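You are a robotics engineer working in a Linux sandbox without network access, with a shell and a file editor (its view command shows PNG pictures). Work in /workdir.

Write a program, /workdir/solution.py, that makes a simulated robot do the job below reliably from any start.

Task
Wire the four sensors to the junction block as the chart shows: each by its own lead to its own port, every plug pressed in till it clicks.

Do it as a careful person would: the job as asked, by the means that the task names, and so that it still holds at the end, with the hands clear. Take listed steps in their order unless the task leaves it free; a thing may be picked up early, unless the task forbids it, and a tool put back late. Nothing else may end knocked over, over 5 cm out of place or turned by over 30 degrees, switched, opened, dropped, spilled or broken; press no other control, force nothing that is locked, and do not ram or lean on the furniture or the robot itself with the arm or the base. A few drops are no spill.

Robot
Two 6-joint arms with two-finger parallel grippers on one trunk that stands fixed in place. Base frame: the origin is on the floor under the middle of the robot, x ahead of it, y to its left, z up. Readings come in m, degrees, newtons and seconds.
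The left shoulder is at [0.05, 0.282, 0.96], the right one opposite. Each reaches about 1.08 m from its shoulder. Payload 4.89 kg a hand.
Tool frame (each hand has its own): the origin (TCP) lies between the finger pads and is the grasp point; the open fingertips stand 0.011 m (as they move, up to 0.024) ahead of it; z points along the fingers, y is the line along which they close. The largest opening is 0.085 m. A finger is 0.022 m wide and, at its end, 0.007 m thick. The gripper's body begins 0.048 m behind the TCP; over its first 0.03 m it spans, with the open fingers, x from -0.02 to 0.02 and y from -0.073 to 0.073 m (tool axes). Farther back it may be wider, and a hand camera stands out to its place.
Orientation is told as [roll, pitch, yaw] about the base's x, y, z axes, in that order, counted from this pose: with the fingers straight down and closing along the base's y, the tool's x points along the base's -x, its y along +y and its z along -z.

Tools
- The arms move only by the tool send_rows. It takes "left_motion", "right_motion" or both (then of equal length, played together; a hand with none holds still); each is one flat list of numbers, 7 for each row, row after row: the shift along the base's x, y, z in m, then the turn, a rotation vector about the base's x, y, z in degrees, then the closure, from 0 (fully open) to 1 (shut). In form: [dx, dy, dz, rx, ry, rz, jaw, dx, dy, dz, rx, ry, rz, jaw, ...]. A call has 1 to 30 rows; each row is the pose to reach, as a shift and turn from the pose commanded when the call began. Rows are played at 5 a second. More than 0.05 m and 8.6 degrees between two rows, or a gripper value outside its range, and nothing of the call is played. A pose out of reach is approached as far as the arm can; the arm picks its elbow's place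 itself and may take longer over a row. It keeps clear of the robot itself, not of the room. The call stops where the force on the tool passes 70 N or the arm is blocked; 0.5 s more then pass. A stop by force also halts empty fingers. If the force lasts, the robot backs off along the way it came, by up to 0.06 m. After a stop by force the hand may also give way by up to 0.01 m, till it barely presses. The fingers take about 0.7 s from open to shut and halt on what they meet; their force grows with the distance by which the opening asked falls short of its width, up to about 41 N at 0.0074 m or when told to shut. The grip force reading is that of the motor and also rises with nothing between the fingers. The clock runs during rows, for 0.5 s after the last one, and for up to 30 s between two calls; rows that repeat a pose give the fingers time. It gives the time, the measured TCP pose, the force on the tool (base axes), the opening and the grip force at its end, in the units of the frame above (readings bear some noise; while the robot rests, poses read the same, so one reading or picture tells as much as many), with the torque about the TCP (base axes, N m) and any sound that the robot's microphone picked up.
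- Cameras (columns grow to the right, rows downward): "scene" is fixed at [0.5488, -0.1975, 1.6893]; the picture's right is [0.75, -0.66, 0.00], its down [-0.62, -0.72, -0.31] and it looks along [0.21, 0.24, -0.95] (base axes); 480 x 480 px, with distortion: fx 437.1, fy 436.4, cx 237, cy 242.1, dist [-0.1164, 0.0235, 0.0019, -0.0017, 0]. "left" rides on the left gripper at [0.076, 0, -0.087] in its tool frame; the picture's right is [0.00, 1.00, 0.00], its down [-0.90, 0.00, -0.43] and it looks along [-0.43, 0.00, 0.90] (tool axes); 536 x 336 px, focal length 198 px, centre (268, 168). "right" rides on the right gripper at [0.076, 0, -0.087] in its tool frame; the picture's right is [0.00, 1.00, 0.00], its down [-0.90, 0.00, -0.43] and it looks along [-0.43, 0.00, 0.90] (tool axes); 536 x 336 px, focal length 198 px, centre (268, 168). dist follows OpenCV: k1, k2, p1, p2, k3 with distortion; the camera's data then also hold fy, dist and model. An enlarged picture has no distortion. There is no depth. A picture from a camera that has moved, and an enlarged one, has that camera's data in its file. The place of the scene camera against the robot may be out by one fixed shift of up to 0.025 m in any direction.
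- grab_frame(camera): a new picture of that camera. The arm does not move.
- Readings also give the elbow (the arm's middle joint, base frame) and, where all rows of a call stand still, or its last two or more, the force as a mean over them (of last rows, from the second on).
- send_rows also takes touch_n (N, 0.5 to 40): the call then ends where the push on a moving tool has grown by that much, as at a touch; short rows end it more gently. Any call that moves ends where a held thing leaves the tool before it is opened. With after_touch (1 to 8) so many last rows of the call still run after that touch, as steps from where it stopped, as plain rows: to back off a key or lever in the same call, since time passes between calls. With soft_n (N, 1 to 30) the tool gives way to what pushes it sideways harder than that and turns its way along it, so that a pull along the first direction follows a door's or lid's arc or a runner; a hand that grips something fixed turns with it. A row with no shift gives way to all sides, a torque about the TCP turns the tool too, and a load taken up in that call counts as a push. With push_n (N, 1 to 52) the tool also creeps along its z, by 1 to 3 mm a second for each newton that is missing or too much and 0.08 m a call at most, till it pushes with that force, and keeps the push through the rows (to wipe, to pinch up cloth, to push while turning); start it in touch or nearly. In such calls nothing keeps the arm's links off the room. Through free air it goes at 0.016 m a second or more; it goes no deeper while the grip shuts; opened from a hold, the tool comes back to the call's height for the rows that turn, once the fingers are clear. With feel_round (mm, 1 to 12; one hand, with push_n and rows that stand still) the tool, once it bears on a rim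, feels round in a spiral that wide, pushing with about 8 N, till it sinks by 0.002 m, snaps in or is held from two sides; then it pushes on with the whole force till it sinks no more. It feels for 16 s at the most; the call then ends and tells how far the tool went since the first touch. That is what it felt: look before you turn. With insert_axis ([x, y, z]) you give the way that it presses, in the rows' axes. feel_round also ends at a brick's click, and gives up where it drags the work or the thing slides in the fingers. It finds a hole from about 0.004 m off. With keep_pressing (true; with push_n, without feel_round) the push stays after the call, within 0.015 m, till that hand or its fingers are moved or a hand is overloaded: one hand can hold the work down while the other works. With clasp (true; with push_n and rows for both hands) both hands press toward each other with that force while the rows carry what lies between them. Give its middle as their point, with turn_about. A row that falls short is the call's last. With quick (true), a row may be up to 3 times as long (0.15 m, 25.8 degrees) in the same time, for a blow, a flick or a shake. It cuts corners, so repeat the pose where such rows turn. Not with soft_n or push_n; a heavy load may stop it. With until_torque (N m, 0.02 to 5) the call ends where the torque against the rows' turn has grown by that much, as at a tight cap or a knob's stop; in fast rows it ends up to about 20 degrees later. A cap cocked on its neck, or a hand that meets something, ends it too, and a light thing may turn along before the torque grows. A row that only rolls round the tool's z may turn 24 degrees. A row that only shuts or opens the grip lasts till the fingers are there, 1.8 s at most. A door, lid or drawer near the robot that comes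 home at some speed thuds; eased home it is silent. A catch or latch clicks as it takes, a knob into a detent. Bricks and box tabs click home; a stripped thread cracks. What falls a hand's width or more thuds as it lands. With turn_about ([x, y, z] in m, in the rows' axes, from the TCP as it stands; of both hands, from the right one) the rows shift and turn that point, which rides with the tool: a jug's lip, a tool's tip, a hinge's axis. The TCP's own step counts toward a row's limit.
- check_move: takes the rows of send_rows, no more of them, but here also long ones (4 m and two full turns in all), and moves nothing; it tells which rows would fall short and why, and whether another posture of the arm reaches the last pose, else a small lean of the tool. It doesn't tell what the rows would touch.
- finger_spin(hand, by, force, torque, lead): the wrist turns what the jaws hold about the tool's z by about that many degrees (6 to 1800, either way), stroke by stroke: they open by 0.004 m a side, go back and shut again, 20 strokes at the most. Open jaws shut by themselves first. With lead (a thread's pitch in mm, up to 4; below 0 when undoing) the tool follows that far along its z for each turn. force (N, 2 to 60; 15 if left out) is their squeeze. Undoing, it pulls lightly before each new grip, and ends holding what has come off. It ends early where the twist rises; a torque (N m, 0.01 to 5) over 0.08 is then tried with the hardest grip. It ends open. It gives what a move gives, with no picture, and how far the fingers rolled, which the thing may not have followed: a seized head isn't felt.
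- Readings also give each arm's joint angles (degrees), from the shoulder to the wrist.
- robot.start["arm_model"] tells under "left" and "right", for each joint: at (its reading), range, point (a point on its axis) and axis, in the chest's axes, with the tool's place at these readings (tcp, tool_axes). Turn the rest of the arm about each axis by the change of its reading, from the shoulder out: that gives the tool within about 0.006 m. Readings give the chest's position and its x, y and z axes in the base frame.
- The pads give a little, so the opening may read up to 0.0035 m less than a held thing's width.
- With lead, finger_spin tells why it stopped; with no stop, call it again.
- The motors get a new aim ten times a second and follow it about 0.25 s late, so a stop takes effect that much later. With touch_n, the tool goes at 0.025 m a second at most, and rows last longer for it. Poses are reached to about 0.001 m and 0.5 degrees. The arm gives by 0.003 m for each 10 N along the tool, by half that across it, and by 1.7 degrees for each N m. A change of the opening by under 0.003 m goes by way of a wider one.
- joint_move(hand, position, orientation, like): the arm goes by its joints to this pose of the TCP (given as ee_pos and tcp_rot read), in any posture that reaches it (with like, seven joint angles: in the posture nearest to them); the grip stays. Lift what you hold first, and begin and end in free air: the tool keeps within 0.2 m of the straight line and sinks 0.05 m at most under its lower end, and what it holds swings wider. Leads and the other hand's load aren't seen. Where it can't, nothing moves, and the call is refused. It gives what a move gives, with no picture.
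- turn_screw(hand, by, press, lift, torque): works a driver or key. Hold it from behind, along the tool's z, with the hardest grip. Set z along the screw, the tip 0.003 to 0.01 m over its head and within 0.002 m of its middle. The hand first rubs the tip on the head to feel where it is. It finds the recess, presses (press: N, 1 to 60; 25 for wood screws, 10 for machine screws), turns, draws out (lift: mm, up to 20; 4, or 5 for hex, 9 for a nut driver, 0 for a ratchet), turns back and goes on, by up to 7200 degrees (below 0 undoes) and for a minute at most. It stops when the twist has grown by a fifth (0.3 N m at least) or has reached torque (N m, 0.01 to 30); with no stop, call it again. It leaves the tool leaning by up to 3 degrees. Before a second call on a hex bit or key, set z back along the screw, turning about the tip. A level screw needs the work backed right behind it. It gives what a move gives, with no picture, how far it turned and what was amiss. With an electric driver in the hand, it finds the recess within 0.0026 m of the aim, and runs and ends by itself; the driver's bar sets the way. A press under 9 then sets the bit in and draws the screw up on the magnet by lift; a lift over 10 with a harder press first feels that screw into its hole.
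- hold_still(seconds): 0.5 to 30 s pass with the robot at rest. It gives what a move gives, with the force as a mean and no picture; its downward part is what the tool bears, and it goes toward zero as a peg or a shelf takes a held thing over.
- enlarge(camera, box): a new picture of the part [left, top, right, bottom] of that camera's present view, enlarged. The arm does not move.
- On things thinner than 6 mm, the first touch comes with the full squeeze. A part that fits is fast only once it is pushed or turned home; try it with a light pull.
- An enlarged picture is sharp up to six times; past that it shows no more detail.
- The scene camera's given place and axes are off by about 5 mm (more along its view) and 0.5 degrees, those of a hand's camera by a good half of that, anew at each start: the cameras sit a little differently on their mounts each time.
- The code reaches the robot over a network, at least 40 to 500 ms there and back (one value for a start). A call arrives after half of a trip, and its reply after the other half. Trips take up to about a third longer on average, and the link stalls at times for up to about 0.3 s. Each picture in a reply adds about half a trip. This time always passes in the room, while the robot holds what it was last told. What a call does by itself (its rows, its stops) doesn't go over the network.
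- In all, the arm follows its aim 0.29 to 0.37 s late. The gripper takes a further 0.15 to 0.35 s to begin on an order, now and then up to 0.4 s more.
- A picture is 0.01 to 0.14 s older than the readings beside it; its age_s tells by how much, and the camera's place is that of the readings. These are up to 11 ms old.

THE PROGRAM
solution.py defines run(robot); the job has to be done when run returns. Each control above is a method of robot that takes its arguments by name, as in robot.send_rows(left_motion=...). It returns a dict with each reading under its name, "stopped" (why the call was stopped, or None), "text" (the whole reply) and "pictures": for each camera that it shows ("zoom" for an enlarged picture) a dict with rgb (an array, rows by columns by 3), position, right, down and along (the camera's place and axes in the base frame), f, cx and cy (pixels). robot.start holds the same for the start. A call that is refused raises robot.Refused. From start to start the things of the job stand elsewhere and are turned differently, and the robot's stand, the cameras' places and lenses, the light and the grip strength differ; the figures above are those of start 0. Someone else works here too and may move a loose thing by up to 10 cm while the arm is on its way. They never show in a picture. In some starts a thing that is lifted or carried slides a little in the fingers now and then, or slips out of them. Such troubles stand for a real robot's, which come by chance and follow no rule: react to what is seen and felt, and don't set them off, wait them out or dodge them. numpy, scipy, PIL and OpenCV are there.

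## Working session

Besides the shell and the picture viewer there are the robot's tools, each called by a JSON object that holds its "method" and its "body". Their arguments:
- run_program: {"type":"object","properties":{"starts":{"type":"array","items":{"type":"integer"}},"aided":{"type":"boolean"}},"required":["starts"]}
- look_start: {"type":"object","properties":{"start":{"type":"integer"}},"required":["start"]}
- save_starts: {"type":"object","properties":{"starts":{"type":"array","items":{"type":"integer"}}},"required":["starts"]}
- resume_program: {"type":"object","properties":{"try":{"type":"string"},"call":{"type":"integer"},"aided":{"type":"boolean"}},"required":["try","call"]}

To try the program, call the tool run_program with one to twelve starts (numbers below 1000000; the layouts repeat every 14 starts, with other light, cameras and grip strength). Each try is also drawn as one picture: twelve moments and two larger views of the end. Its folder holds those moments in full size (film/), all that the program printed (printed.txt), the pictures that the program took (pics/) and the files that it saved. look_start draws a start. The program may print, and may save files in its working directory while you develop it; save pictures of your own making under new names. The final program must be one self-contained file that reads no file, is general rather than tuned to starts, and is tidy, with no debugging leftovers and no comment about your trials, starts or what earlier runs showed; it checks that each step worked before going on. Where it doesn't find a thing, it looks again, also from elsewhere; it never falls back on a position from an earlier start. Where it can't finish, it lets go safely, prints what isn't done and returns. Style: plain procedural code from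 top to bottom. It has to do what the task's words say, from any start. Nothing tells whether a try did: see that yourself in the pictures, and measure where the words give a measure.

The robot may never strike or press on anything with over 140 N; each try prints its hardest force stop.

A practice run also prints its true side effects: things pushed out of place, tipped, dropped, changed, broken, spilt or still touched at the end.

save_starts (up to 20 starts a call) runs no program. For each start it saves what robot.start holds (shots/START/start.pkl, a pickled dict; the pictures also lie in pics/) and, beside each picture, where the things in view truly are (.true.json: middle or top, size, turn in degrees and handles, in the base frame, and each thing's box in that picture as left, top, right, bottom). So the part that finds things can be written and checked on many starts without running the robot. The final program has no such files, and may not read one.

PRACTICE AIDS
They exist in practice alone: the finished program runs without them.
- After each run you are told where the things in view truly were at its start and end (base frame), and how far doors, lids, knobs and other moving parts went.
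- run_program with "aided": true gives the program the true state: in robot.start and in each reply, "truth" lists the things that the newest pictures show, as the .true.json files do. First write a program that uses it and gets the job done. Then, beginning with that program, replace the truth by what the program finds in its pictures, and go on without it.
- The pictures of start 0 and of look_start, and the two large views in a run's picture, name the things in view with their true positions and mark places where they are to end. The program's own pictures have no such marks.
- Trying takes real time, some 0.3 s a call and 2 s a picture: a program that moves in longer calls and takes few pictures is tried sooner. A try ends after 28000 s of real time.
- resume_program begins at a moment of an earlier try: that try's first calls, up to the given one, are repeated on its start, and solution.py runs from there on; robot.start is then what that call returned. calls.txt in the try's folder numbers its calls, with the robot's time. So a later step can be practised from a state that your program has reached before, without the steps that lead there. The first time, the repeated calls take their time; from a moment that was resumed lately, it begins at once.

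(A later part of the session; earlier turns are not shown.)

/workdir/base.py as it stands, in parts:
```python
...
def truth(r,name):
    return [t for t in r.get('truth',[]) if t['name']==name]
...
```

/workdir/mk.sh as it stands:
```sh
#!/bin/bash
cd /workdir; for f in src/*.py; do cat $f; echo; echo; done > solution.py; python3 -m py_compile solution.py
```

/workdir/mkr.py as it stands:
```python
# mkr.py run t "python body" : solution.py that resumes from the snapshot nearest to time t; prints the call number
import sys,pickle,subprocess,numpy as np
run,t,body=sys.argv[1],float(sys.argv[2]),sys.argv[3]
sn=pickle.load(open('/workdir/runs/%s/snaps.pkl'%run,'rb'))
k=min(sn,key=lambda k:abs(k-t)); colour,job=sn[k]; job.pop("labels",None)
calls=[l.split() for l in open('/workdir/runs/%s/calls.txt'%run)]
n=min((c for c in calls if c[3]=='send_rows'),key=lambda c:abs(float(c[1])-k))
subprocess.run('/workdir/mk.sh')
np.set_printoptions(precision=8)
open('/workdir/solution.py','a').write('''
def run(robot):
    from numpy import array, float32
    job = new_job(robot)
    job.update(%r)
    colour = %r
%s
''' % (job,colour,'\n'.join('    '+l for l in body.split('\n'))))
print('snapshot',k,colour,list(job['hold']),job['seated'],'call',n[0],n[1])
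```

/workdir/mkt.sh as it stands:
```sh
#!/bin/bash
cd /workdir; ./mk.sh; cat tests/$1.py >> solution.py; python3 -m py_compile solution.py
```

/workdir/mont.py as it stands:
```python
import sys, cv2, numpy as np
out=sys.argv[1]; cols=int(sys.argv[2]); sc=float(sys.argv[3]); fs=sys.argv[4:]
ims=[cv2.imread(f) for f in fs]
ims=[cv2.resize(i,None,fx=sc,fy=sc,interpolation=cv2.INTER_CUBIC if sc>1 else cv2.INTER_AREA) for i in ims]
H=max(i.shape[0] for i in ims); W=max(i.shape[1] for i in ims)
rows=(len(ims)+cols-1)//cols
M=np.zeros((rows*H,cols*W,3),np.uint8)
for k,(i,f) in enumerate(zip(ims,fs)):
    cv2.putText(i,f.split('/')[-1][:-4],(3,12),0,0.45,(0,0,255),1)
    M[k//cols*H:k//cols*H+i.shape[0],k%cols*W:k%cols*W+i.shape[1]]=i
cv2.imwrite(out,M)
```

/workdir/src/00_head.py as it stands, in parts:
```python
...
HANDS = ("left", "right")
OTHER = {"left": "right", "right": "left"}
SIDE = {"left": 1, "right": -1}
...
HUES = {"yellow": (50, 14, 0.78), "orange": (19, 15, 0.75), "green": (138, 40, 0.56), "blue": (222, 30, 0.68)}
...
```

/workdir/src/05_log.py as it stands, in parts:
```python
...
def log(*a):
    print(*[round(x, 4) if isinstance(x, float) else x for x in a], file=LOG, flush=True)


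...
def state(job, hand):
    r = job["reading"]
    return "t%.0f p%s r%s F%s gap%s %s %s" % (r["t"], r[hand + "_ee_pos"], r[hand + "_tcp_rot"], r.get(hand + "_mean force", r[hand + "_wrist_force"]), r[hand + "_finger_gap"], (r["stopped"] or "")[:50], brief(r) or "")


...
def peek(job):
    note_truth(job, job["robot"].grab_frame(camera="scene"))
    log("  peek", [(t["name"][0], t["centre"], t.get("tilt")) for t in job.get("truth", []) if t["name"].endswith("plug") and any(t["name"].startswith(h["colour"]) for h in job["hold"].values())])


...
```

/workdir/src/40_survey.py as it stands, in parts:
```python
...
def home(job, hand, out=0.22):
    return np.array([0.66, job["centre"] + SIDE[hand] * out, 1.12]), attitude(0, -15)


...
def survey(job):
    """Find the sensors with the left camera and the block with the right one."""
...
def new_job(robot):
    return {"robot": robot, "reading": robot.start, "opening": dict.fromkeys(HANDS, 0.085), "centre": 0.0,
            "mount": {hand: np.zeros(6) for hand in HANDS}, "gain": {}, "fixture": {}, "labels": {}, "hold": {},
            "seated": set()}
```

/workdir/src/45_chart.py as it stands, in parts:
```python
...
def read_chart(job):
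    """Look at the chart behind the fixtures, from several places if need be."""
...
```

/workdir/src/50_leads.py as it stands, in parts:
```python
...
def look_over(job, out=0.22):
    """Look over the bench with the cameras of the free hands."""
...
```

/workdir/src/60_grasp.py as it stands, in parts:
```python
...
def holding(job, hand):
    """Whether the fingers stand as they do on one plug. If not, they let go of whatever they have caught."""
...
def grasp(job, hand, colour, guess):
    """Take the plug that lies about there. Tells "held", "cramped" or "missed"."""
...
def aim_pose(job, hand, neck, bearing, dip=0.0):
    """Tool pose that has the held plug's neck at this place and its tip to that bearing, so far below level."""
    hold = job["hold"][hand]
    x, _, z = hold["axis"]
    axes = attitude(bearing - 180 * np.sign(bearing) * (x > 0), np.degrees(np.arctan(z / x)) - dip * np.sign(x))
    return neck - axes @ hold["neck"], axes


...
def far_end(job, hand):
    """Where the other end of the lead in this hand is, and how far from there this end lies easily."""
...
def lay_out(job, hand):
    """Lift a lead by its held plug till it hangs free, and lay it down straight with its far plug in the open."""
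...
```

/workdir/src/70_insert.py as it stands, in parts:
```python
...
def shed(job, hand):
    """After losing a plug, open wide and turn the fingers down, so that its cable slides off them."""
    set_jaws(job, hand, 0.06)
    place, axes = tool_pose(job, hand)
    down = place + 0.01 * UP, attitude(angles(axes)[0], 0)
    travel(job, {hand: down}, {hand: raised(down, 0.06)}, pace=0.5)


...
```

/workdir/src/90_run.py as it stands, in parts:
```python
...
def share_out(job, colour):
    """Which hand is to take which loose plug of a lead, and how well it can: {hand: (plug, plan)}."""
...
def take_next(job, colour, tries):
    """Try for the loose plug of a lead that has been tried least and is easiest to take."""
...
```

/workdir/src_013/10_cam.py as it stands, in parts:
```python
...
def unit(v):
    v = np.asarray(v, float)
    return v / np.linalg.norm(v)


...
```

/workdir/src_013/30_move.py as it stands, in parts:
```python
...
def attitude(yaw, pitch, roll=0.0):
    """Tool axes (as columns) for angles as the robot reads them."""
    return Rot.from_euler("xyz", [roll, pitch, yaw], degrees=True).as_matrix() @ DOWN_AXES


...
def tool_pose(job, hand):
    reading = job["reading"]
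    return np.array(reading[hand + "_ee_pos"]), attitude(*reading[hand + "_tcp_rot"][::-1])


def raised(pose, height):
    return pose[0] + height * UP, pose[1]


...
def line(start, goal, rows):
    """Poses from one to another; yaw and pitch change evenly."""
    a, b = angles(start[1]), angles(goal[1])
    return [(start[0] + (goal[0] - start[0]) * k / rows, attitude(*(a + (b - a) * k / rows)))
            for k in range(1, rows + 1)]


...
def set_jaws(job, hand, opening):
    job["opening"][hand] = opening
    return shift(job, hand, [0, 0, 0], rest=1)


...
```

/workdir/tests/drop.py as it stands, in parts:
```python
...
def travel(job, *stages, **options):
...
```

{"method": "run_program", "body": {"starts": [58,59,60,56], "aided": true}}

```text
start 58: the program ran to its end; ended at 171 s after 77 calls; force stops 0; side effects: sl blue lead a is still touched; picture: runs/032_start58/film.png
truly, at the start (base frame, m): yellow lead middle [0.777, -0.045, 0.743]; yellow plug middle [0.775, 0.215, 0.747], turned 55.0 degrees; yellow plug middle [0.778, -0.305, 0.747], turned 51.0 degrees; blue lead middle [0.671, -0.096, 0.743]; blue plug middle [0.66, 0.163, 0.747], turned 57.0 degrees; blue plug middle [0.681, -0.356, 0.747], turned 38.0 degrees; orange lead middle [0.811, 0.046, 0.743]; orange plug middle [0.812, 0.306, 0.747], turned 43.0 degrees; orange plug middle [0.81, -0.214, 0.747], turned 50.0 degrees; green lead middle [0.741, 0.015, 0.743]; green plug middle [0.74, 0.275, 0.747], turned 49.0 degrees; green plug middle [0.743, -0.245, 0.747], turned 47.0 degrees
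truly, at the end (base frame, m): yellow lead middle [0.776, -0.045, 0.743]; yellow plug middle [0.775, 0.215, 0.748], turned 162.0 degrees; yellow plug middle [0.779, -0.305, 0.748], turned 81.0 degrees; blue lead middle [0.805, 0.272, 0.746]; blue plug middle [0.785, 0.523, 0.777], turned 82.0 degrees; blue plug middle [0.793, 0.016, 0.748], turned 163.0 degrees; orange lead middle [0.808, 0.047, 0.743]; orange plug middle [0.802, 0.308, 0.748], turned 153.0 degrees; orange plug middle [0.81, -0.213, 0.748], turned 25.0 degrees; green lead middle [0.745, 0.018, 0.743]; green plug middle [0.74, 0.279, 0.748], turned -175.0 degrees; green plug middle [0.746, -0.242, 0.748], turned -1.0 degrees; return spring middle [0.873, 0.863, 0.747], turned -90.0 degrees

start 59: the program ran to its end; ended at 188 s after 78 calls; force stops 0; side effects: sl blue lead a is still touched; picture: runs/032_start59/film.png
truly, at the start (base frame, m): yellow lead middle [0.82, 0.09, 0.744]; yellow plug middle [0.853, 0.346, 0.747], turned 49.0 degrees; yellow plug middle [0.759, -0.16, 0.748], turned -105.0 degrees; blue lead middle [0.675, -0.022, 0.743]; blue plug middle [0.674, 0.238, 0.747], turned 55.0 degrees; blue plug middle [0.675, -0.282, 0.747], turned 36.0 degrees; orange lead middle [0.791, -0.027, 0.743]; orange plug middle [0.798, 0.228, 0.747], turned 17.0 degrees; orange plug middle [0.799, -0.279, 0.747], turned 22.0 degrees; green lead middle [0.723, 0.044, 0.743]; green plug middle [0.728, 0.304, 0.747], turned 48.0 degrees; green plug middle [0.718, -0.216, 0.747], turned 46.0 degrees
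truly, at the end (base frame, m): yellow lead middle [0.816, 0.091, 0.744]; yellow plug middle [0.851, 0.349, 0.748], turned 172.0 degrees; yellow plug middle [0.764, -0.163, 0.748], turned -14.0 degrees; blue lead middle [0.802, 0.271, 0.746]; blue plug middle [0.792, 0.523, 0.776], turned 73.0 degrees; blue plug middle [0.803, 0.012, 0.748], turned 174.0 degrees; orange lead middle [0.794, -0.028, 0.743]; orange plug middle [0.799, 0.232, 0.748], turned 0.0 degrees; orange plug middle [0.807, -0.288, 0.748], turned 171.0 degrees; green lead middle [0.727, 0.044, 0.743]; green plug middle [0.728, 0.304, 0.747], turned 51.0 degrees; green plug middle [0.718, -0.216, 0.748], turned 36.0 degrees; return spring middle [0.873, 0.913, 0.747], turned -90.0 degrees

start 60: the program ran to its end; ended at 167 s after 78 calls; force stops 0; side effects: sl blue lead b is still touched; picture: runs/032_start60/film.png
truly, at the start (base frame, m): yellow lead middle [0.729, -0.087, 0.744]; yellow plug middle [0.73, 0.173, 0.747], turned 52.0 degrees; yellow plug middle [0.715, -0.346, 0.747], turned 62.0 degrees; blue lead middle [0.683, 0.071, 0.743]; blue plug middle [0.743, 0.324, 0.747], turned 46.0 degrees; blue plug middle [0.624, -0.182, 0.747], turned 25.0 degrees; orange lead middle [0.762, -0.045, 0.744]; orange plug middle [0.759, 0.214, 0.747], turned 2.0 degrees; orange plug middle [0.741, -0.302, 0.747], turned 167.0 degrees; green lead middle [0.731, -0.149, 0.743]; green plug middle [0.68, 0.1, 0.748], turned -87.0 degrees; green plug middle [0.784, -0.399, 0.747], turned 95.0 degrees
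truly, at the end (base frame, m): yellow lead middle [0.711, -0.091, 0.745]; yellow plug middle [0.749, 0.167, 0.748], turned -5.0 degrees; yellow plug middle [0.69, -0.349, 0.748], turned -176.0 degrees; blue lead middle [0.747, -0.279, 0.747]; blue plug middle [0.737, -0.02, 0.748], turned 7.0 degrees; blue plug middle [0.743, -0.531, 0.776], turned 87.0 degrees; orange lead middle [0.744, -0.044, 0.744]; orange plug middle [0.764, 0.214, 0.748], turned 4.0 degrees; orange plug middle [0.723, -0.303, 0.748], turned -168.0 degrees; green lead middle [0.653, -0.199, 0.717]; green plug middle [0.551, -0.135, 0.559], turned -22.0 degrees; green plug middle [0.791, -0.376, 0.748], turned -165.0 degrees

start 56: the program ran to its end; ended at 168 s after 78 calls; force stops 0; side effects: sl blue lead b is still touched; picture: runs/032_start56/film.png
truly, at the start (base frame, m): yellow lead middle [0.736, -0.017, 0.744]; yellow plug middle [0.722, 0.242, 0.747], turned 54.0 degrees; yellow plug middle [0.726, -0.276, 0.747], turned 50.0 degrees; blue lead middle [0.625, -0.013, 0.743]; blue plug middle [0.629, 0.247, 0.747], turned 55.0 degrees; blue plug middle [0.622, -0.273, 0.747], turned 35.0 degrees; orange lead middle [0.708, 0.07, 0.745]; orange plug middle [0.745, 0.326, 0.747], turned -1.0 degrees; orange plug middle [0.633, -0.178, 0.748], turned -180.0 degrees; green lead middle [0.681, 0.011, 0.744]; green plug middle [0.693, 0.269, 0.747], turned 172.0 degrees; green plug middle [0.705, -0.247, 0.747], turned 8.0 degrees
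truly, at the end (base frame, m): yellow lead middle [0.734, -0.023, 0.744]; yellow plug middle [0.723, 0.237, 0.748], turned 6.0 degrees; yellow plug middle [0.73, -0.283, 0.748], turned 178.0 degrees; blue lead middle [0.735, -0.277, 0.747]; blue plug middle [0.729, -0.019, 0.748], turned 7.0 degrees; blue plug middle [0.72, -0.53, 0.775], turned 125.0 degrees; orange lead middle [0.714, 0.069, 0.745]; orange plug middle [0.77, 0.322, 0.748], turned 176.0 degrees; orange plug middle [0.654, -0.184, 0.748], turned -11.0 degrees; green lead middle [0.688, 0.009, 0.744]; green plug middle [0.691, 0.269, 0.748], turned 175.0 degrees; green plug middle [0.704, -0.25, 0.748], turned 7.0 degrees
```

```bash
cd /workdir; for s in 58 59 60; do echo $s; grep -E "=====|peek|lay " runs/032_start$s/log.txt | sed 's/np.float64//g; s/array//g; s/  */ /g' | cut -c1-150; done
```

```text
58
===== blue left 0.6299 0.8849
 lay [ 0.7599 -0.0595 0.7453]
 peek [('b', [0.75, 0.413, 0.783], 93), ('b', [0.589, 0.451, 0.405], 19)]
 peek [('b', [0.75, 0.413, 0.862], 93), ('b', [0.616, 0.414, 0.437], 13)]
 peek [('b', [0.75, 0.413, 0.862], 93), ('b', [0.626, 0.324, 0.433], 7)]
 peek [('b', [0.731, 0.236, 1.151], 58), ('b', [0.623, 0.188, 0.715], 19)]
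 peek [('b', [0.723, 0.008, 1.246], 49), ('b', [0.74, -0.027, 0.802], 7)]
 peek [('b', [0.722, 0.008, 1.246], 49), ('b', [0.753, -0.052, 0.801], 3)]
 peek [('b', [0.721, 0.006, 1.152], 48), ('b', [0.783, -0.079, 0.758], 56)]
 peek [('b', [0.742, 0.187, 1.049], 63), ('b', [0.768, -0.059, 0.748], 90)]
 peek [('b', [0.76, 0.373, 0.879], 83), ('b', [0.77, -0.061, 0.748], 90)]
 peek [('b', [0.76, 0.453, 0.777], 93), ('b', [0.769, -0.059, 0.748], 90)]
 lay [0.7849 0.0105 0.7453]
 peek [('b', [0.76, 0.453, 0.777], 93), ('b', [0.769, -0.059, 0.748], 90)]
 peek [('b', [0.76, 0.454, 0.856], 93), ('b', [0.764, -0.033, 0.748], 90)]
 peek [('b', [0.76, 0.454, 0.856], 93), ('b', [0.764, -0.033, 0.748], 90)]
 peek [('b', [0.756, 0.307, 1.151], 58), ('b', [0.762, 0.09, 0.755], 65)]
 peek [('b', [0.748, 0.076, 1.245], 48), ('b', [0.755, 0.037, 0.801], 7)]
 peek [('b', [0.748, 0.076, 1.245], 48), ('b', [0.779, 0.017, 0.801], 3)]
 peek [('b', [0.746, 0.078, 1.152], 48), ('b', [0.783, -0.009, 0.758], 55)]
 peek [('b', [0.767, 0.256, 1.051], 64), ('b', [0.796, 0.003, 0.751], 76)]
 peek [('b', [0.784, 0.444, 0.878], 83), ('b', [0.791, 0.012, 0.749], 83)]
 peek [('b', [0.785, 0.523, 0.777], 93), ('b', [0.793, 0.016, 0.748], 89)]
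59
===== blue left 0.6309 0.8849
 lay [ 0.7549 -0.0809 0.7459]
 peek [('b', [0.751, 0.415, 0.78], 93), ('b', [0.653, 0.292, 0.397], 14)]
 peek [('b', [0.75, 0.415, 0.86], 93), ('b', [0.605, 0.388, 0.431], 7)]
 peek [('b', [0.75, 0.415, 0.86], 93), ('b', [0.59, 0.371, 0.431], 5)]
 peek [('b', [0.727, 0.215, 1.15], 59), ('b', [0.624, 0.162, 0.714], 16)]
 peek [('b', [0.717, -0.015, 1.244], 48), ('b', [0.738, -0.049, 0.8], 7)]
 peek [('b', [0.717, -0.015, 1.244], 48), ('b', [0.747, -0.076, 0.799], 3)]
 peek [('b', [0.718, -0.013, 1.15], 48), ('b', [0.751, -0.102, 0.758], 57)]
 peek [('b', [0.735, 0.164, 1.05], 64), ('b', [0.761, -0.106, 0.748], 90)]
 peek [('b', [0.756, 0.355, 0.877], 84), ('b', [0.762, -0.109, 0.748], 90)]
 peek [('b', [0.756, 0.433, 0.775], 93), ('b', [0.763, -0.079, 0.748], 90)]
 lay [0.7899 0.0091 0.7459]
 peek [('b', [0.756, 0.433, 0.775], 93), ('b', [0.763, -0.079, 0.748], 90)]
 peek [('b', [0.755, 0.434, 0.855], 93), ('b', [0.762, -0.051, 0.748], 90)]
 peek [('b', [0.755, 0.434, 0.855], 93), ('b', [0.762, -0.051, 0.748], 90)]
 peek [('b', [0.761, 0.305, 1.148], 59), ('b', [0.766, 0.073, 0.756], 62)]
 peek [('b', [0.752, 0.075, 1.245], 49), ('b', [0.792, 0.067, 0.801], 10)]
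 peek [('b', [0.751, 0.075, 1.245], 49), ('b', [0.781, 0.014, 0.8], 3)]
 peek [('b', [0.751, 0.077, 1.15], 49), ('b', [0.798, -0.011, 0.756], 60)]
 peek [('b', [0.773, 0.254, 1.048], 64), ('b', [0.804, -0.008, 0.752], 73)]
 peek [('b', [0.788, 0.444, 0.877], 83), ('b', [0.804, -0.001, 0.75], 82)]
 peek [('b', [0.792, 0.523, 0.776], 93), ('b', [0.803, 0.012, 0.748], 89)]
60
===== blue right 0.5835 0.8355
 lay [0.7055 0.0655 0.7454]
 peek [('b', [0.5, -0.348, 0.402], 9), ('b', [0.701, -0.417, 0.781], 90)]
 peek [('b', [0.555, -0.374, 0.435], 6), ('b', [0.703, -0.416, 0.861], 90)]
 peek [('b', [0.616, -0.379, 0.437], 14), ('b', [0.703, -0.416, 0.861], 90)]
 peek [('b', [0.573, -0.176, 0.712], 17), ('b', [0.677, -0.23, 1.149], 58)]
 peek [('b', [0.747, 0.103, 0.807], 7), ('b', [0.666, -0.002, 1.244], 49)]
 peek [('b', [0.701, 0.047, 0.798], 4), ('b', [0.666, -0.002, 1.244], 49)]
 peek [('b', [0.713, 0.094, 0.758], 56), ('b', [0.667, -0.003, 1.15], 49)]
 peek [('b', [0.711, 0.066, 0.748], 90), ('b', [0.689, -0.18, 1.048], 64)]
 peek [('b', [0.708, 0.076, 0.748], 90), ('b', [0.705, -0.369, 0.877], 83)]
 peek [('b', [0.71, 0.066, 0.748], 90), ('b', [0.706, -0.449, 0.774], 94)]
 lay [ 0.7405 -0.0145 0.7454]
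 peek [('b', [0.71, 0.066, 0.748], 90), ('b', [0.706, -0.449, 0.774], 94)]
 peek [('b', [0.707, 0.041, 0.748], 90), ('b', [0.706, -0.45, 0.855], 94)]
 peek [('b', [0.707, 0.041, 0.748], 90), ('b', [0.706, -0.45, 0.855], 94)]
 peek [('b', [0.707, -0.071, 0.755], 64), ('b', [0.711, -0.31, 1.147], 59)]
 peek [('b', [0.715, -0.023, 0.799], 4), ('b', [0.703, -0.083, 1.244], 49)]
 peek [('b', [0.735, -0.024, 0.799], 3), ('b', [0.703, -0.083, 1.244], 49)]
 peek [('b', [0.742, 0.0, 0.757], 58), ('b', [0.703, -0.081, 1.148], 48)]
 peek [('b', [0.747, -0.012, 0.751], 78), ('b', [0.721, -0.261, 1.049], 63)]
 peek [('b', [0.747, -0.012, 0.751], 78), ('b', [0.739, -0.449, 0.876], 83)]
 peek [('b', [0.737, -0.02, 0.748], 90), ('b', [0.742, -0.531, 0.776], 93)]
```

```bash
cd /workdir; python3 mkr.py 030_start59 659.4 'hand = "left"
job["gain"] = {h: np.ones(3, np.float32) for h in HANDS} | job["gain"]
look_over(job)
peek(job)
real_hold = robot.hold_still
class R:
    def __getattr__(self, name):
        return getattr(robot, name)
    def hold_still(self, seconds):
        for _ in range(6):
            peek(job)
        robot.grab_frame(camera="left")
        r = real_hold(seconds=9)
        for _ in range(6):
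            peek(job)
        return r
job["robot"] = R()
for _ in range(2):
    lay_out(job, hand)
    peek(job)'
```

```text
snapshot 659.4 blue ['left'] {('green', 'right'), ('yellow', 'left'), ('orange', 'right'), ('yellow', 'right'), ('green', 'left'), ('orange', 'left')} call 250 659.4
```

{"method": "resume_program", "body": {"try": "030_start59", "call": 250, "aided": true}}

```text
start 59: the program crashed; ended at 685 s after 23 calls; force stops 2, the hardest at 96 N; side effects: none; picture: runs/033_start59/film.png
truly, at the start (base frame, m): yellow lead middle [0.82, 0.09, 0.744]; yellow plug middle [0.853, 0.346, 0.747], turned 49.0 degrees; yellow plug middle [0.759, -0.16, 0.748], turned -105.0 degrees; blue lead middle [0.675, -0.022, 0.743]; blue plug middle [0.674, 0.238, 0.747], turned 55.0 degrees; blue plug middle [0.675, -0.282, 0.747], turned 36.0 degrees; orange lead middle [0.791, -0.027, 0.743]; orange plug middle [0.798, 0.228, 0.747], turned 17.0 degrees; orange plug middle [0.799, -0.279, 0.747], turned 22.0 degrees; green lead middle [0.723, 0.044, 0.743]; green plug middle [0.728, 0.304, 0.747], turned 48.0 degrees; green plug middle [0.718, -0.216, 0.747], turned 46.0 degrees
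truly, at the end (base frame, m): yellow lead middle [0.788, -0.036, 0.761]; yellow plug middle [0.732, 0.158, 0.748], turned 1.0 degrees; yellow plug middle [0.77, -0.038, 0.756], turned 93.0 degrees; blue lead middle [0.675, -0.022, 0.743]; blue plug middle [0.674, 0.238, 0.747], turned 51.0 degrees; blue plug middle [0.675, -0.282, 0.747], turned 36.0 degrees; orange lead middle [0.972, -0.099, 0.84]; orange plug middle [0.9, 0.096, 0.8], turned -117.0 degrees; orange plug middle [0.885, -0.213, 0.803], turned 178.0 degrees; green lead middle [0.755, 0.037, 0.757]; green plug middle [0.688, 0.284, 0.748], turned 3.0 degrees; green plug middle [0.772, -0.186, 0.749], turned 126.0 degrees
Traceback (most recent call last):
  File "solution.py", line 1304, in run
    lay_out(job, hand)
    ~~~~~~~^^^^^^^^^^^
  File "solution.py", line 927, in lay_out
    points, room = open_bench(job, job["hold"][hand]["colour"])
                                   ~~~~~~~~~~~^^^^^^
KeyError: 'left'
```

```bash
cd /workdir; cat > tests/hang.py <<'EOF'
def run(robot):
    job = new_job(robot)
    survey(job)
    read_chart(job)
    job["layings"] = 0
    look_over(job)
    colour = min(HUES, key=lambda c: np.mean([p["neck"][0] for p in job["view"]["plugs"][c]]))
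    hand = "left" if int(robot.start["pictures"]["scene"]["rgb"].sum()) % 3 else "right"
    log("=====", colour, hand, job["view"]["edge"], job["back"])
    tries = dict.fromkeys(HANDS, 0)
    take_next(job, colour, tries), take_next(job, colour, tries)
    lifted = {}
    for h in job["hold"]:
        place, axes = tool_pose(job, h)
        place += 0.025 * unit(far_end(job, h)[0] - place) + [0.02, 0, 0]
        lifted[h] = np.array([*place[:2], job["bench"] + 0.15]), line((place, axes), (place, attitude(0, -60)), 6)[0][1]
    travel(job, lifted, pace=0.17)
    set_jaws(job, OTHER[hand], 0.04)
    set_jaws(job, OTHER[hand], 0.0)
    holding(job, OTHER[hand])
    shed(job, OTHER[hand])
    peek(job)

    class R:
        def __getattr__(self, name):
            return getattr(robot, name)

        def hold_still(self, seconds):
            log("hold")
            t = job["reading"]["t"]
            for _ in range(6):
                peek(job)
            r = robot.hold_still(seconds=seconds - 2.5)
            log("held", r["t"] - t)
            for _ in range(5):
                peek(job)
            return r
    job["robot"] = R()
    e = job["view"]["edge"]
    for k in range(3):
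        lay_out(job, hand)
        peek(job)
        if k < 2 and min(t["centre"][2] for t in job["truth"] if t["name"] == colour + " plug") > 0.7:
            travel(job, {hand: aim_pose(job, hand, [e - 0.05, SIDE[hand] * 0.4, job["bench"] + 0.4], SIDE[hand] * 90, 20)},
                {hand: aim_pose(job, hand, [e - 0.07, SIDE[hand] * 0.3, job["bench"] + 0.5], SIDE[hand] * 90, 20)},
                {hand: aim_pose(job, hand, [e - 0.07, SIDE[hand] * 0.25, job["bench"] + 0.2], SIDE[hand] * 90, 0)},
                {hand: aim_pose(job, hand, [e + 0.12, SIDE[hand] * 0.42, job["bench"] + 0.04], SIDE[hand] * 90, 0)}, pace=0.5)
            peek(job)
EOF
./mkt.sh hang
```

```text
(no output)
```

{"method": "run_program", "body": {"starts": [58,59,56], "aided": true}}

```text
start 58: the program ran to its end; ended at 243 s after 115 calls; force stops 0; side effects: sl blue lead b is still touched; picture: runs/034_start58/film.png
truly, at the start (base frame, m): yellow lead middle [0.777, -0.045, 0.743]; yellow plug middle [0.775, 0.215, 0.747], turned 55.0 degrees; yellow plug middle [0.778, -0.305, 0.747], turned 51.0 degrees; blue lead middle [0.671, -0.096, 0.743]; blue plug middle [0.66, 0.163, 0.747], turned 57.0 degrees; blue plug middle [0.681, -0.356, 0.747], turned 38.0 degrees; orange lead middle [0.811, 0.046, 0.743]; orange plug middle [0.812, 0.306, 0.747], turned 43.0 degrees; orange plug middle [0.81, -0.214, 0.747], turned 50.0 degrees; green lead middle [0.741, 0.015, 0.743]; green plug middle [0.74, 0.275, 0.747], turned 49.0 degrees; green plug middle [0.743, -0.245, 0.747], turned 47.0 degrees
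truly, at the end (base frame, m): yellow lead middle [0.767, -0.047, 0.743]; yellow plug middle [0.775, 0.213, 0.748], turned 87.0 degrees; yellow plug middle [0.774, -0.307, 0.748], turned 87.0 degrees; blue lead middle [0.727, -0.23, 0.752]; blue plug middle [0.722, 0.029, 0.748], turned 4.0 degrees; blue plug middle [0.715, -0.484, 0.776], turned 26.0 degrees; orange lead middle [0.806, 0.04, 0.743]; orange plug middle [0.812, 0.3, 0.748], turned 80.0 degrees; orange plug middle [0.787, -0.22, 0.748], turned 79.0 degrees; green lead middle [0.733, 0.007, 0.744]; green plug middle [0.733, 0.268, 0.748], turned 1.0 degrees; green plug middle [0.73, -0.253, 0.748], turned -176.0 degrees

start 59: the program ran to its end; ended at 271 s after 115 calls; force stops 0; side effects: sl blue lead b is still touched; picture: runs/034_start59/film.png
truly, at the start (base frame, m): yellow lead middle [0.82, 0.09, 0.744]; yellow plug middle [0.853, 0.346, 0.747], turned 49.0 degrees; yellow plug middle [0.759, -0.16, 0.748], turned -105.0 degrees; blue lead middle [0.675, -0.022, 0.743]; blue plug middle [0.674, 0.238, 0.747], turned 55.0 degrees; blue plug middle [0.675, -0.282, 0.747], turned 36.0 degrees; orange lead middle [0.791, -0.027, 0.743]; orange plug middle [0.798, 0.228, 0.747], turned 17.0 degrees; orange plug middle [0.799, -0.279, 0.747], turned 22.0 degrees; green lead middle [0.723, 0.044, 0.743]; green plug middle [0.728, 0.304, 0.747], turned 48.0 degrees; green plug middle [0.718, -0.216, 0.747], turned 46.0 degrees
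truly, at the end (base frame, m): yellow lead middle [0.814, 0.09, 0.744]; yellow plug middle [0.85, 0.347, 0.748], turned 174.0 degrees; yellow plug middle [0.757, -0.164, 0.748], turned -15.0 degrees; blue lead middle [0.766, -0.237, 0.749]; blue plug middle [0.727, 0.0, 0.748], turned -134.0 degrees; blue plug middle [0.741, -0.486, 0.775], turned 94.0 degrees; orange lead middle [0.789, -0.03, 0.743]; orange plug middle [0.798, 0.23, 0.748], turned 47.0 degrees; orange plug middle [0.782, -0.291, 0.748], turned 79.0 degrees; green lead middle [0.711, 0.046, 0.743]; green plug middle [0.726, 0.305, 0.748], turned 129.0 degrees; green plug middle [0.697, -0.213, 0.748], turned 12.0 degrees

start 56: the program ran to its end; ended at 239 s after 115 calls; force stops 0; side effects: sl blue lead a is still touched; picture: runs/034_start56/film.png
truly, at the start (base frame, m): yellow lead middle [0.736, -0.017, 0.744]; yellow plug middle [0.722, 0.242, 0.747], turned 54.0 degrees; yellow plug middle [0.726, -0.276, 0.747], turned 50.0 degrees; blue lead middle [0.625, -0.013, 0.743]; blue plug middle [0.629, 0.247, 0.747], turned 55.0 degrees; blue plug middle [0.622, -0.273, 0.747], turned 35.0 degrees; orange lead middle [0.708, 0.07, 0.745]; orange plug middle [0.745, 0.326, 0.747], turned -1.0 degrees; orange plug middle [0.633, -0.178, 0.748], turned -180.0 degrees; green lead middle [0.681, 0.011, 0.744]; green plug middle [0.693, 0.269, 0.747], turned 172.0 degrees; green plug middle [0.705, -0.247, 0.747], turned 8.0 degrees
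truly, at the end (base frame, m): yellow lead middle [0.725, -0.014, 0.744]; yellow plug middle [0.714, 0.246, 0.748], turned 176.0 degrees; yellow plug middle [0.73, -0.274, 0.748], turned 2.0 degrees; blue lead middle [0.72, 0.228, 0.748]; blue plug middle [0.705, 0.479, 0.779], turned 78.0 degrees; blue plug middle [0.719, -0.03, 0.748], turned 174.0 degrees; orange lead middle [0.705, 0.072, 0.744]; orange plug middle [0.754, 0.328, 0.748], turned -68.0 degrees; orange plug middle [0.643, -0.181, 0.748], turned -77.0 degrees; green lead middle [0.695, 0.014, 0.744]; green plug middle [0.691, 0.274, 0.748], turned -178.0 degrees; green plug middle [0.703, -0.246, 0.748], turned 8.0 degrees
```

```bash
cd /workdir; for s in 58 59 56; do echo $s; grep -E "=====|peek|lay |^hold|^held|drawn" runs/034_start$s/log.txt | sed 's/np.float64//g; s/array//g; s/  */ /g' | python3 -c "
import sys,re
for l in sys.stdin:
    if 'peek' in l:
        v=re.findall(r'\[([-\d., ]+)\]',l); v=[[float(x) for x in a.split(',')] for a in v]
        print('  ',min(v,key=lambda a:a[2]) if len(v)==2 else ('one',v),end='')
    else: print('\n'+l.strip()[:60],end='')
"; echo; done
```

```text
58

===== blue right 0.6299 0.8849   [0.707, 0.152, 0.748]
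lay [0.7549 0.0806 0.7458]
hold   [0.746, 0.059, 0.803]   [0.734, 0.036, 0.804]   [0.765, 0.085, 0.804]   [0.775, 0.105, 0.807]   [0.744, 0.055, 0.803]   [0.737, 0.041, 0.803]
held 15.2   [0.754, 0.069, 0.802]   [0.754, 0.069, 0.802]   [0.754, 0.069, 0.802]   [0.754, 0.069, 0.802]   [0.754, 0.069, 0.802]
drawn t134 p[0.7547, -0.4205, 0.7945] r[-0.5, 29.8, 89.7] F[   [0.768, 0.076, 0.751]   [0.641, -0.306, 0.404]
lay [0.7849 0.0156 0.7458]
hold   [0.762, -0.01, 0.801]   [0.787, -0.021, 0.802]   [0.803, 0.022, 0.804]   [0.777, 0.029, 0.803]   [0.762, -0.006, 0.802]   [0.785, -0.019, 0.802]
held 15.1   [0.783, 0.005, 0.802]   [0.783, 0.005, 0.802]   [0.783, 0.005, 0.802]   [0.783, 0.005, 0.802]   [0.783, 0.005, 0.802]
drawn t188 p[0.7855, -0.4857, 0.7951] r[-0.4, 29.8, 89.8] F[   [0.789, 0.01, 0.748]   [0.635, -0.294, 0.403]
lay [0.7149 0.0306 0.7458]
hold   [0.716, 0.022, 0.801]   [0.775, 0.014, 0.806]   [0.709, 0.017, 0.801]   [0.651, 0.026, 0.804]   [0.72, 0.024, 0.801]   [0.769, 0.014, 0.805]
held 15.3   [0.733, 0.013, 0.801]   [0.718, 0.007, 0.801]   [0.693, 0.024, 0.801]   [0.703, 0.033, 0.801]   [0.728, 0.018, 0.801]
drawn t243 p[0.7152, -0.47, 0.7951] r[-0.4, 29.9, 89.5] F[-0   [0.722, 0.029, 0.748]
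59

===== blue right 0.6309 0.8849   [0.715, 0.232, 0.748]
lay [0.7449 0.0691 0.7455]
hold   [0.729, 0.099, 0.806]   [0.741, 0.038, 0.803]   [0.773, 0.065, 0.804]   [0.711, 0.076, 0.804]   [0.771, 0.036, 0.803]   [0.74, 0.085, 0.804]
held 17.5   [0.744, 0.059, 0.802]   [0.744, 0.059, 0.802]   [0.744, 0.059, 0.802]   [0.744, 0.059, 0.802]   [0.744, 0.059, 0.802]
drawn t149 p[0.7446, -0.4347, 0.7948] r[0.0, 30.0, 90.3] F[-   [0.725, 0.031, 0.748]   [0.62, -0.276, 0.406]
lay [0.7899 0.0091 0.7455]
hold   [0.802, -0.01, 0.8]   [0.774, 0.008, 0.8]   [0.788, -0.014, 0.799]   [0.798, 0.017, 0.801]   [0.767, -0.02, 0.799]   [0.809, 0.018, 0.802]
held 17.3   [0.787, 0.0, 0.8]   [0.787, 0.0, 0.8]   [0.787, 0.0, 0.8]   [0.787, 0.0, 0.8]   [0.787, 0.0, 0.8]
drawn t209 p[0.7909, -0.4925, 0.7944] r[-0.4, 30.0, 89.6] F[   [0.8, 0.009, 0.748]   [0.617, -0.273, 0.405]
lay [0.7399 0.0291 0.7455]
hold   [0.777, -0.006, 0.801]   [0.698, 0.047, 0.802]   [0.768, -0.005, 0.8]   [0.71, 0.045, 0.801]   [0.759, -0.002, 0.8]   [0.725, 0.039, 0.8]
held 17.4   [0.737, 0.021, 0.799]   [0.737, 0.021, 0.799]   [0.737, 0.021, 0.799]   [0.737, 0.021, 0.799]   [0.737, 0.021, 0.799]
drawn t270 p[0.741, -0.4739, 0.7951] r[-0.3, 29.8, 89.6] F[0   [0.727, 0.0, 0.748]
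56

===== blue left 0.5836 0.8346   [0.658, -0.262, 0.748]
lay [ 0.7146 -0.0603 0.7461]
hold   [0.75, -0.048, 0.808]   [0.735, -0.106, 0.812]   [0.692, -0.089, 0.809]   [0.678, -0.023, 0.806]   [0.714, -0.003, 0.806]   [0.751, -0.061, 0.808]
held 15.3   [0.726, -0.072, 0.806]   [0.701, -0.056, 0.804]   [0.694, -0.03, 0.804]   [0.716, -0.036, 0.804]   [0.732, -0.062, 0.805]
drawn t131 p[0.7143, 0.4392, 0.7961] r[0.3, 30.1, -90.0] F[0   [0.724, -0.046, 0.748]   [0.576, 0.327, 0.406]
lay [ 0.7196 -0.0203 0.7461]
hold   [0.681, 0.018, 0.802]   [0.717, 0.014, 0.801]   [0.75, -0.043, 0.805]   [0.701, -0.026, 0.802]   [0.688, 0.023, 0.801]   [0.733, -0.007, 0.801]
held 15.4   [0.723, -0.016, 0.801]   [0.72, -0.021, 0.801]   [0.713, -0.013, 0.801]   [0.714, -0.012, 0.801]   [0.716, -0.013, 0.801]
drawn t185 p[0.7181, 0.4829, 0.795] r[0.3, 29.8, -89.7] F[-0   [0.721, -0.017, 0.748]   [0.566, 0.312, 0.405]
lay [ 0.7046 -0.0353 0.7461]
hold   [0.703, -0.002, 0.798]   [0.715, -0.009, 0.799]   [0.697, -0.051, 0.8]   [0.691, -0.024, 0.798]   [0.713, -0.002, 0.799]   [0.708, -0.035, 0.799]
held 15.5   [0.7, -0.027, 0.799]   [0.7, -0.027, 0.799]   [0.7, -0.027, 0.799]   [0.7, -0.027, 0.799]   [0.7, -0.027, 0.799]
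drawn t239 p[0.7048, 0.4668, 0.7982] r[0.1, 29.6, -90.0] F[-   [0.719, -0.03, 0.748]
```

```bash
cd /workdir; ls runs/030_start59/film runs/030_start58/film; awk '$2>595 && $2<760' runs/030_start59/calls.txt | awk '{printf "%s:%s%s ", $1,$2,substr($4,1,1)}'; echo; python3 mont.py v/a.png 3 1.0 runs/030_start59/film/0[6-9]*.png runs/030_start59/film/10*.png runs/030_start58/film/10*.png
```

```text
runs/030_start58/film:
00_0s.png
01_41s.png
02_89s.png
03_148s.png
04_214s.png
05_338s.png
06_477s.png
07_778s.png
08_927s.png
09_1089s.png
10_1360s.png
11_1515s.png

runs/030_start59/film:
00_0s.png
01_46s.png
02_73s.png
03_111s.png
04_151s.png
05_222s.png
06_290s.png
07_412s.png
08_510s.png
09_741s.png
10_895s.png
11_997s.png
233:595.1s 234:596.9s 235:602.4s 236:604.4s 237:606.5s 238:608.6s 239:610.6s 240:613.8s 241:617.4s 242:620.7s 243:626.5s 244:627.8s 245:643.7h 246:649.6s 247:653.3s 248:656.0s 249:656.5e 250:659.4s 251:659.9e 252:664.4s 253:667.7s 254:673.5s 255:676.0s 256:692.0h 257:697.9s 258:701.6s 259:704.5s 260:705.0e 261:708.0s 262:708.5e 263:713.0s 264:716.3s 265:722.1s 266:725.0s 267:741.0h 268:746.9s 269:750.5s 270:753.2s 271:753.7e 272:756.8s 273:757.3e 
```

View /workdir/v/a.png

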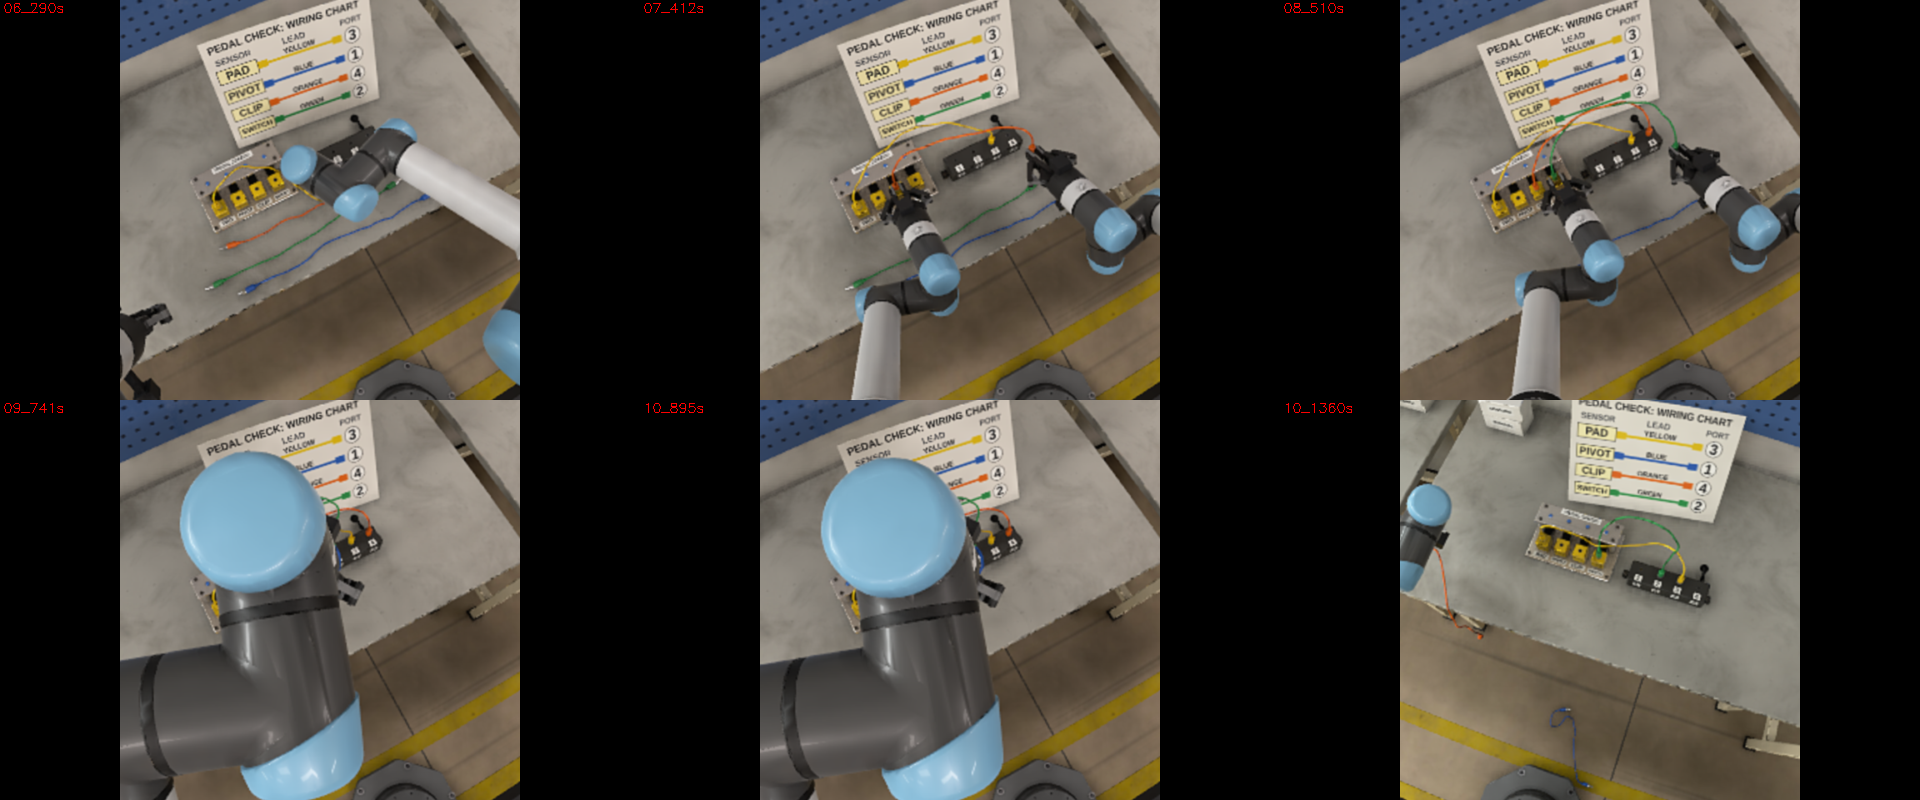

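```bash
cd /workdir; cat > lo.py <<'EOF'
import sys,glob,re,numpy as np
for run in sys.argv[1:]:
  for d in sorted(glob.glob('runs/%s_start*'%run)):
    T=[l.split() for l in open(d+'/truth.txt')]
    col=None; out=[]
    for l in open(d+'/log.txt'):
        w=l.split()
        if not w: continue
        if w[0]=='=====' and w[1] in('yellow','blue','green','orange'): col=w[1][0]
        if w[0]=='=====' and w[1]=='DROP': out.append('DROP-'+w[2][0])
        if w[0]=='lay': spot=np.array([float(x) for x in re.search(r'\[(.*?)\]',l).group(1).split()])
        if w[0]=='drawn':
            t=float(w[1][1:]); p=np.array([float(x) for x in re.search(r'p\[(.*?)\]',l).group(1).split(',')])
            if t>1500: continue
            ts=[x for x in T if x[1]==col and t<float(x[0])<t+8]
            far=[np.array(list(map(float,x[2:5]))) for x in ts]
            far=[f for f in far if np.linalg.norm(f-p)>0.06]
            h='L' if p[1]>0 else 'R'
            if far:
                e=far[0]-spot; e[1]*=1 if h=='L' else -1
                out.append('%s%s(%d,%d%s)'%(col,h,round(e[0]*100),round(e[1]*100),'' if far[0][2]>0.74 else ' HANG'))
            else: out.append(col+h+'(?)')
    print(d[5:],' '.join(out))
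EOF
python3 lo.py 021 022 023 027 028 030; diff <(grep -A3 "^LAYING\|^SPOTS" runs/028_start14/solution.py) <(grep -A3 "^LAYING\|^SPOTS" runs/030_start58/solution.py)
```

```text
021_start15 
021_start24 
021_start25 
021_start27 oL(0,0)
021_start31 
021_start35 
021_start37 
021_start40 
022_start42 
022_start44 
022_start46 
022_start47 
022_start48 
022_start50 gR(1,1) gR(-1,1)
022_start61 
022_start64 gR(1,0) gR(-2,2)
022_start69 oL(-2,0)
022_start75 
022_start78 gR(3,24)
022_start83 oL(-3,0)
023_start14 DROP-l gR(-10,38 HANG) gR(-11,36 HANG) gR(-13,37 HANG) gR(-17,39 HANG)
023_start15 DROP-r bL(4,16) DROP-l yR(-2,0)
023_start16 DROP-r yL(-2,1) DROP-r bL(-15,36 HANG) bL(1,0)
023_start18 DROP-r yL(-3,0) DROP-l bR(-1,1)
023_start24 DROP-l gR(-10,35 HANG) gR(-5,1) gR(4,0) DROP-r bL(-14,36 HANG) bL(-14,36 HANG) bL(-7,10)
023_start25 DROP-l gR(2,0) yL(2,1) DROP-l oR(-6,1)
023_start27 DROP-r gL(0,0) DROP-r bL(-17,36 HANG) bL(-15,37 HANG) bL(-10,15) oL(2,0)
023_start31 DROP-r yL(-5,2) DROP-l gR(12,57) gR(-3,1)
023_start35 DROP-l bR(-14,36 HANG) bR(-14,35 HANG) bR(-10,5) oL(1,0) DROP-r bL(6,8) bL(4,6) bL(4,8) gR(3,20) gR(9,31) gR(?)
023_start37 DROP-r yL(2,0) DROP-l oR(0,0)
023_start40 DROP-l yR(-5,1) DROP-l oR(-4,0)
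023_start48 DROP-l yR(-5,1) DROP-l oR(-3,3)
027_start14 bR(2,1) gL(-2,1) yL(-1,0) oR(-11,8)
027_start22 bR(1,0) oL(2,1) gR(-1,0) yR(2,0)
027_start27 yR(2,1) gR(1,0) bR(1,0) oR(0,0)
027_start35 yR(2,0) bL(4,0) bL(1,0) bL(1,1) gR(3,1) oR(-11,13)
027_start37 yR(3,0) gR(4,0) bR(1,0) oL(1,0)
028_start14 DROP-l gR(3,0) gR(1,0) DROP-r
028_start19 DROP-r oL(-2,0) DROP-r yL(1,0)
028_start22 DROP-r bL(3,0) DROP-l yR(6,9)
028_start35 DROP-l bL(-40,67 HANG)
028_start43 DROP-l oR(1,0) DROP-l yR(6,7)
028_start49 DROP-l bR(4,1) DROP-r oL(6,0)
028_start52 DROP-r gL(-18,54 HANG) gL(1,0) DROP-l bR(1,0)
028_start55 DROP-l gR(2,0) DROP-l bR(-2,1) oL(1,0)
030_start35 DROP-l bR(-6,1) DROP-r oL(7,0) oL(-2,0)
030_start43 DROP-l oR(-2,3) DROP-l yR(-2,0)
030_start56 DROP-l bR(2,0) DROP-r oL(2,0)
030_start58 DROP-l yR(3,0) oL(16,12) oL(15,9) oL(22,9) oL(17,12) oL(15,9) oL(23,10) oL(17,13) oL(11,5) oL(19,14) oL(18,11) oL(?) oL(-14,35 HANG) oL(2,10) oL(2,2) oL(2,2) DROP-r oL(-16,35 HANG) oL(-12,36 HANG) oL(-13,36 HANG) oL(-16,36 HANG)
030_start59 DROP-l yR(-1,1) DROP-r bL(-15,36 HANG) bL(-17,34 HANG) bL(3,60) bL(-14,37 HANG) bL(4,24) bL(-4,0)
030_start60 DROP-l yR(-2,0) yR(-1,1) yR(-4,1) yR(-2,1) yR(-1,1) yR(0,1) yR(-1,1) yR(-2,1) bR(1,1) bR(2,0) bR(3,0) bR(2,1) bR(2,0)
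```

```bash
cd /workdir; cat > tests/hang.py <<'EOF'
def run(robot):
    job = new_job(robot)
    survey(job)
    read_chart(job)
    job["layings"] = 0
    look_over(job)
    colour = min(HUES, key=lambda c: np.mean([p["neck"][0] for p in job["view"]["plugs"][c]]))
    hand = "left" if int(robot.start["pictures"]["scene"]["rgb"].sum()) % 2 else "right"
    log("=====", colour, hand, job["view"]["edge"], job["back"])
    if grasp(job, hand, colour, share_out(job, colour)[hand][0]) != "held":
        return

    class R:
        def __getattr__(self, name):
            return getattr(robot, name)

        def hold_still(self, seconds):
            log("hold", state(job, hand))
            t = job["reading"]["t"]
            for _ in range(5):
                peek(job)
            r = robot.hold_still(seconds=seconds - 2.5)
            log("held", r["t"] - t)
            for _ in range(3):
                peek(job)
            robot.grab_frame(camera=OTHER[hand])
            return r
    job["robot"] = R()
    e = job["view"]["edge"]
    travel(job, {OTHER[hand]: home(job, OTHER[hand], 0.5)})
    travel(job, {hand: raised(tool_pose(job, hand), 0.08)}, pace=0.3)
    peek(job)
    for k in range(3):
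        if min(t["centre"][2] for t in job["truth"] if t["name"] == colour + " plug") > 0.7:
            travel(job, {hand: aim_pose(job, hand, [e - 0.05, SIDE[hand] * 0.4, job["bench"] + 0.4], SIDE[hand] * 90, 20)},
                {hand: aim_pose(job, hand, [e - 0.07, SIDE[hand] * 0.3, job["bench"] + 0.5], SIDE[hand] * 90, 20)},
                {hand: aim_pose(job, hand, [e - 0.07, SIDE[hand] * 0.25, job["bench"] + 0.2], SIDE[hand] * 90, 0)},
                {hand: aim_pose(job, hand, [e + 0.12, SIDE[hand] * 0.44, job["bench"] + 0.04], SIDE[hand] * 90, 0)}, pace=0.5)
        job["reading"] = robot.hold_still(seconds=15)
        peek(job)
        lay_out(job, hand)
        peek(job)
EOF
./mkt.sh hang; cat > hg.sh <<'EOF'
for d in runs/$1_start*; do echo $d; grep -E "=====|peek|lay |^hold|^held|drawn|travel" $d/log.txt | sed 's/np.float64//g; s/array//g; s/  */ /g' | python3 -c "
import sys,re
for l in sys.stdin:
    if 'peek' in l:
        v=re.findall(r'\[([-\d., ]+)\]',l); v=[[float(x) for x in a.split(',')] for a in v]
        print('  ',min(v,key=lambda a:a[2]) if len(v)==2 else ('one',v),end='')
    else: print('\n'+l.strip()[:(90 if 'hold' in l else 30)],end='')
"; echo; done
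EOF
chmod +x hg.sh
```

```text
(no output)
```

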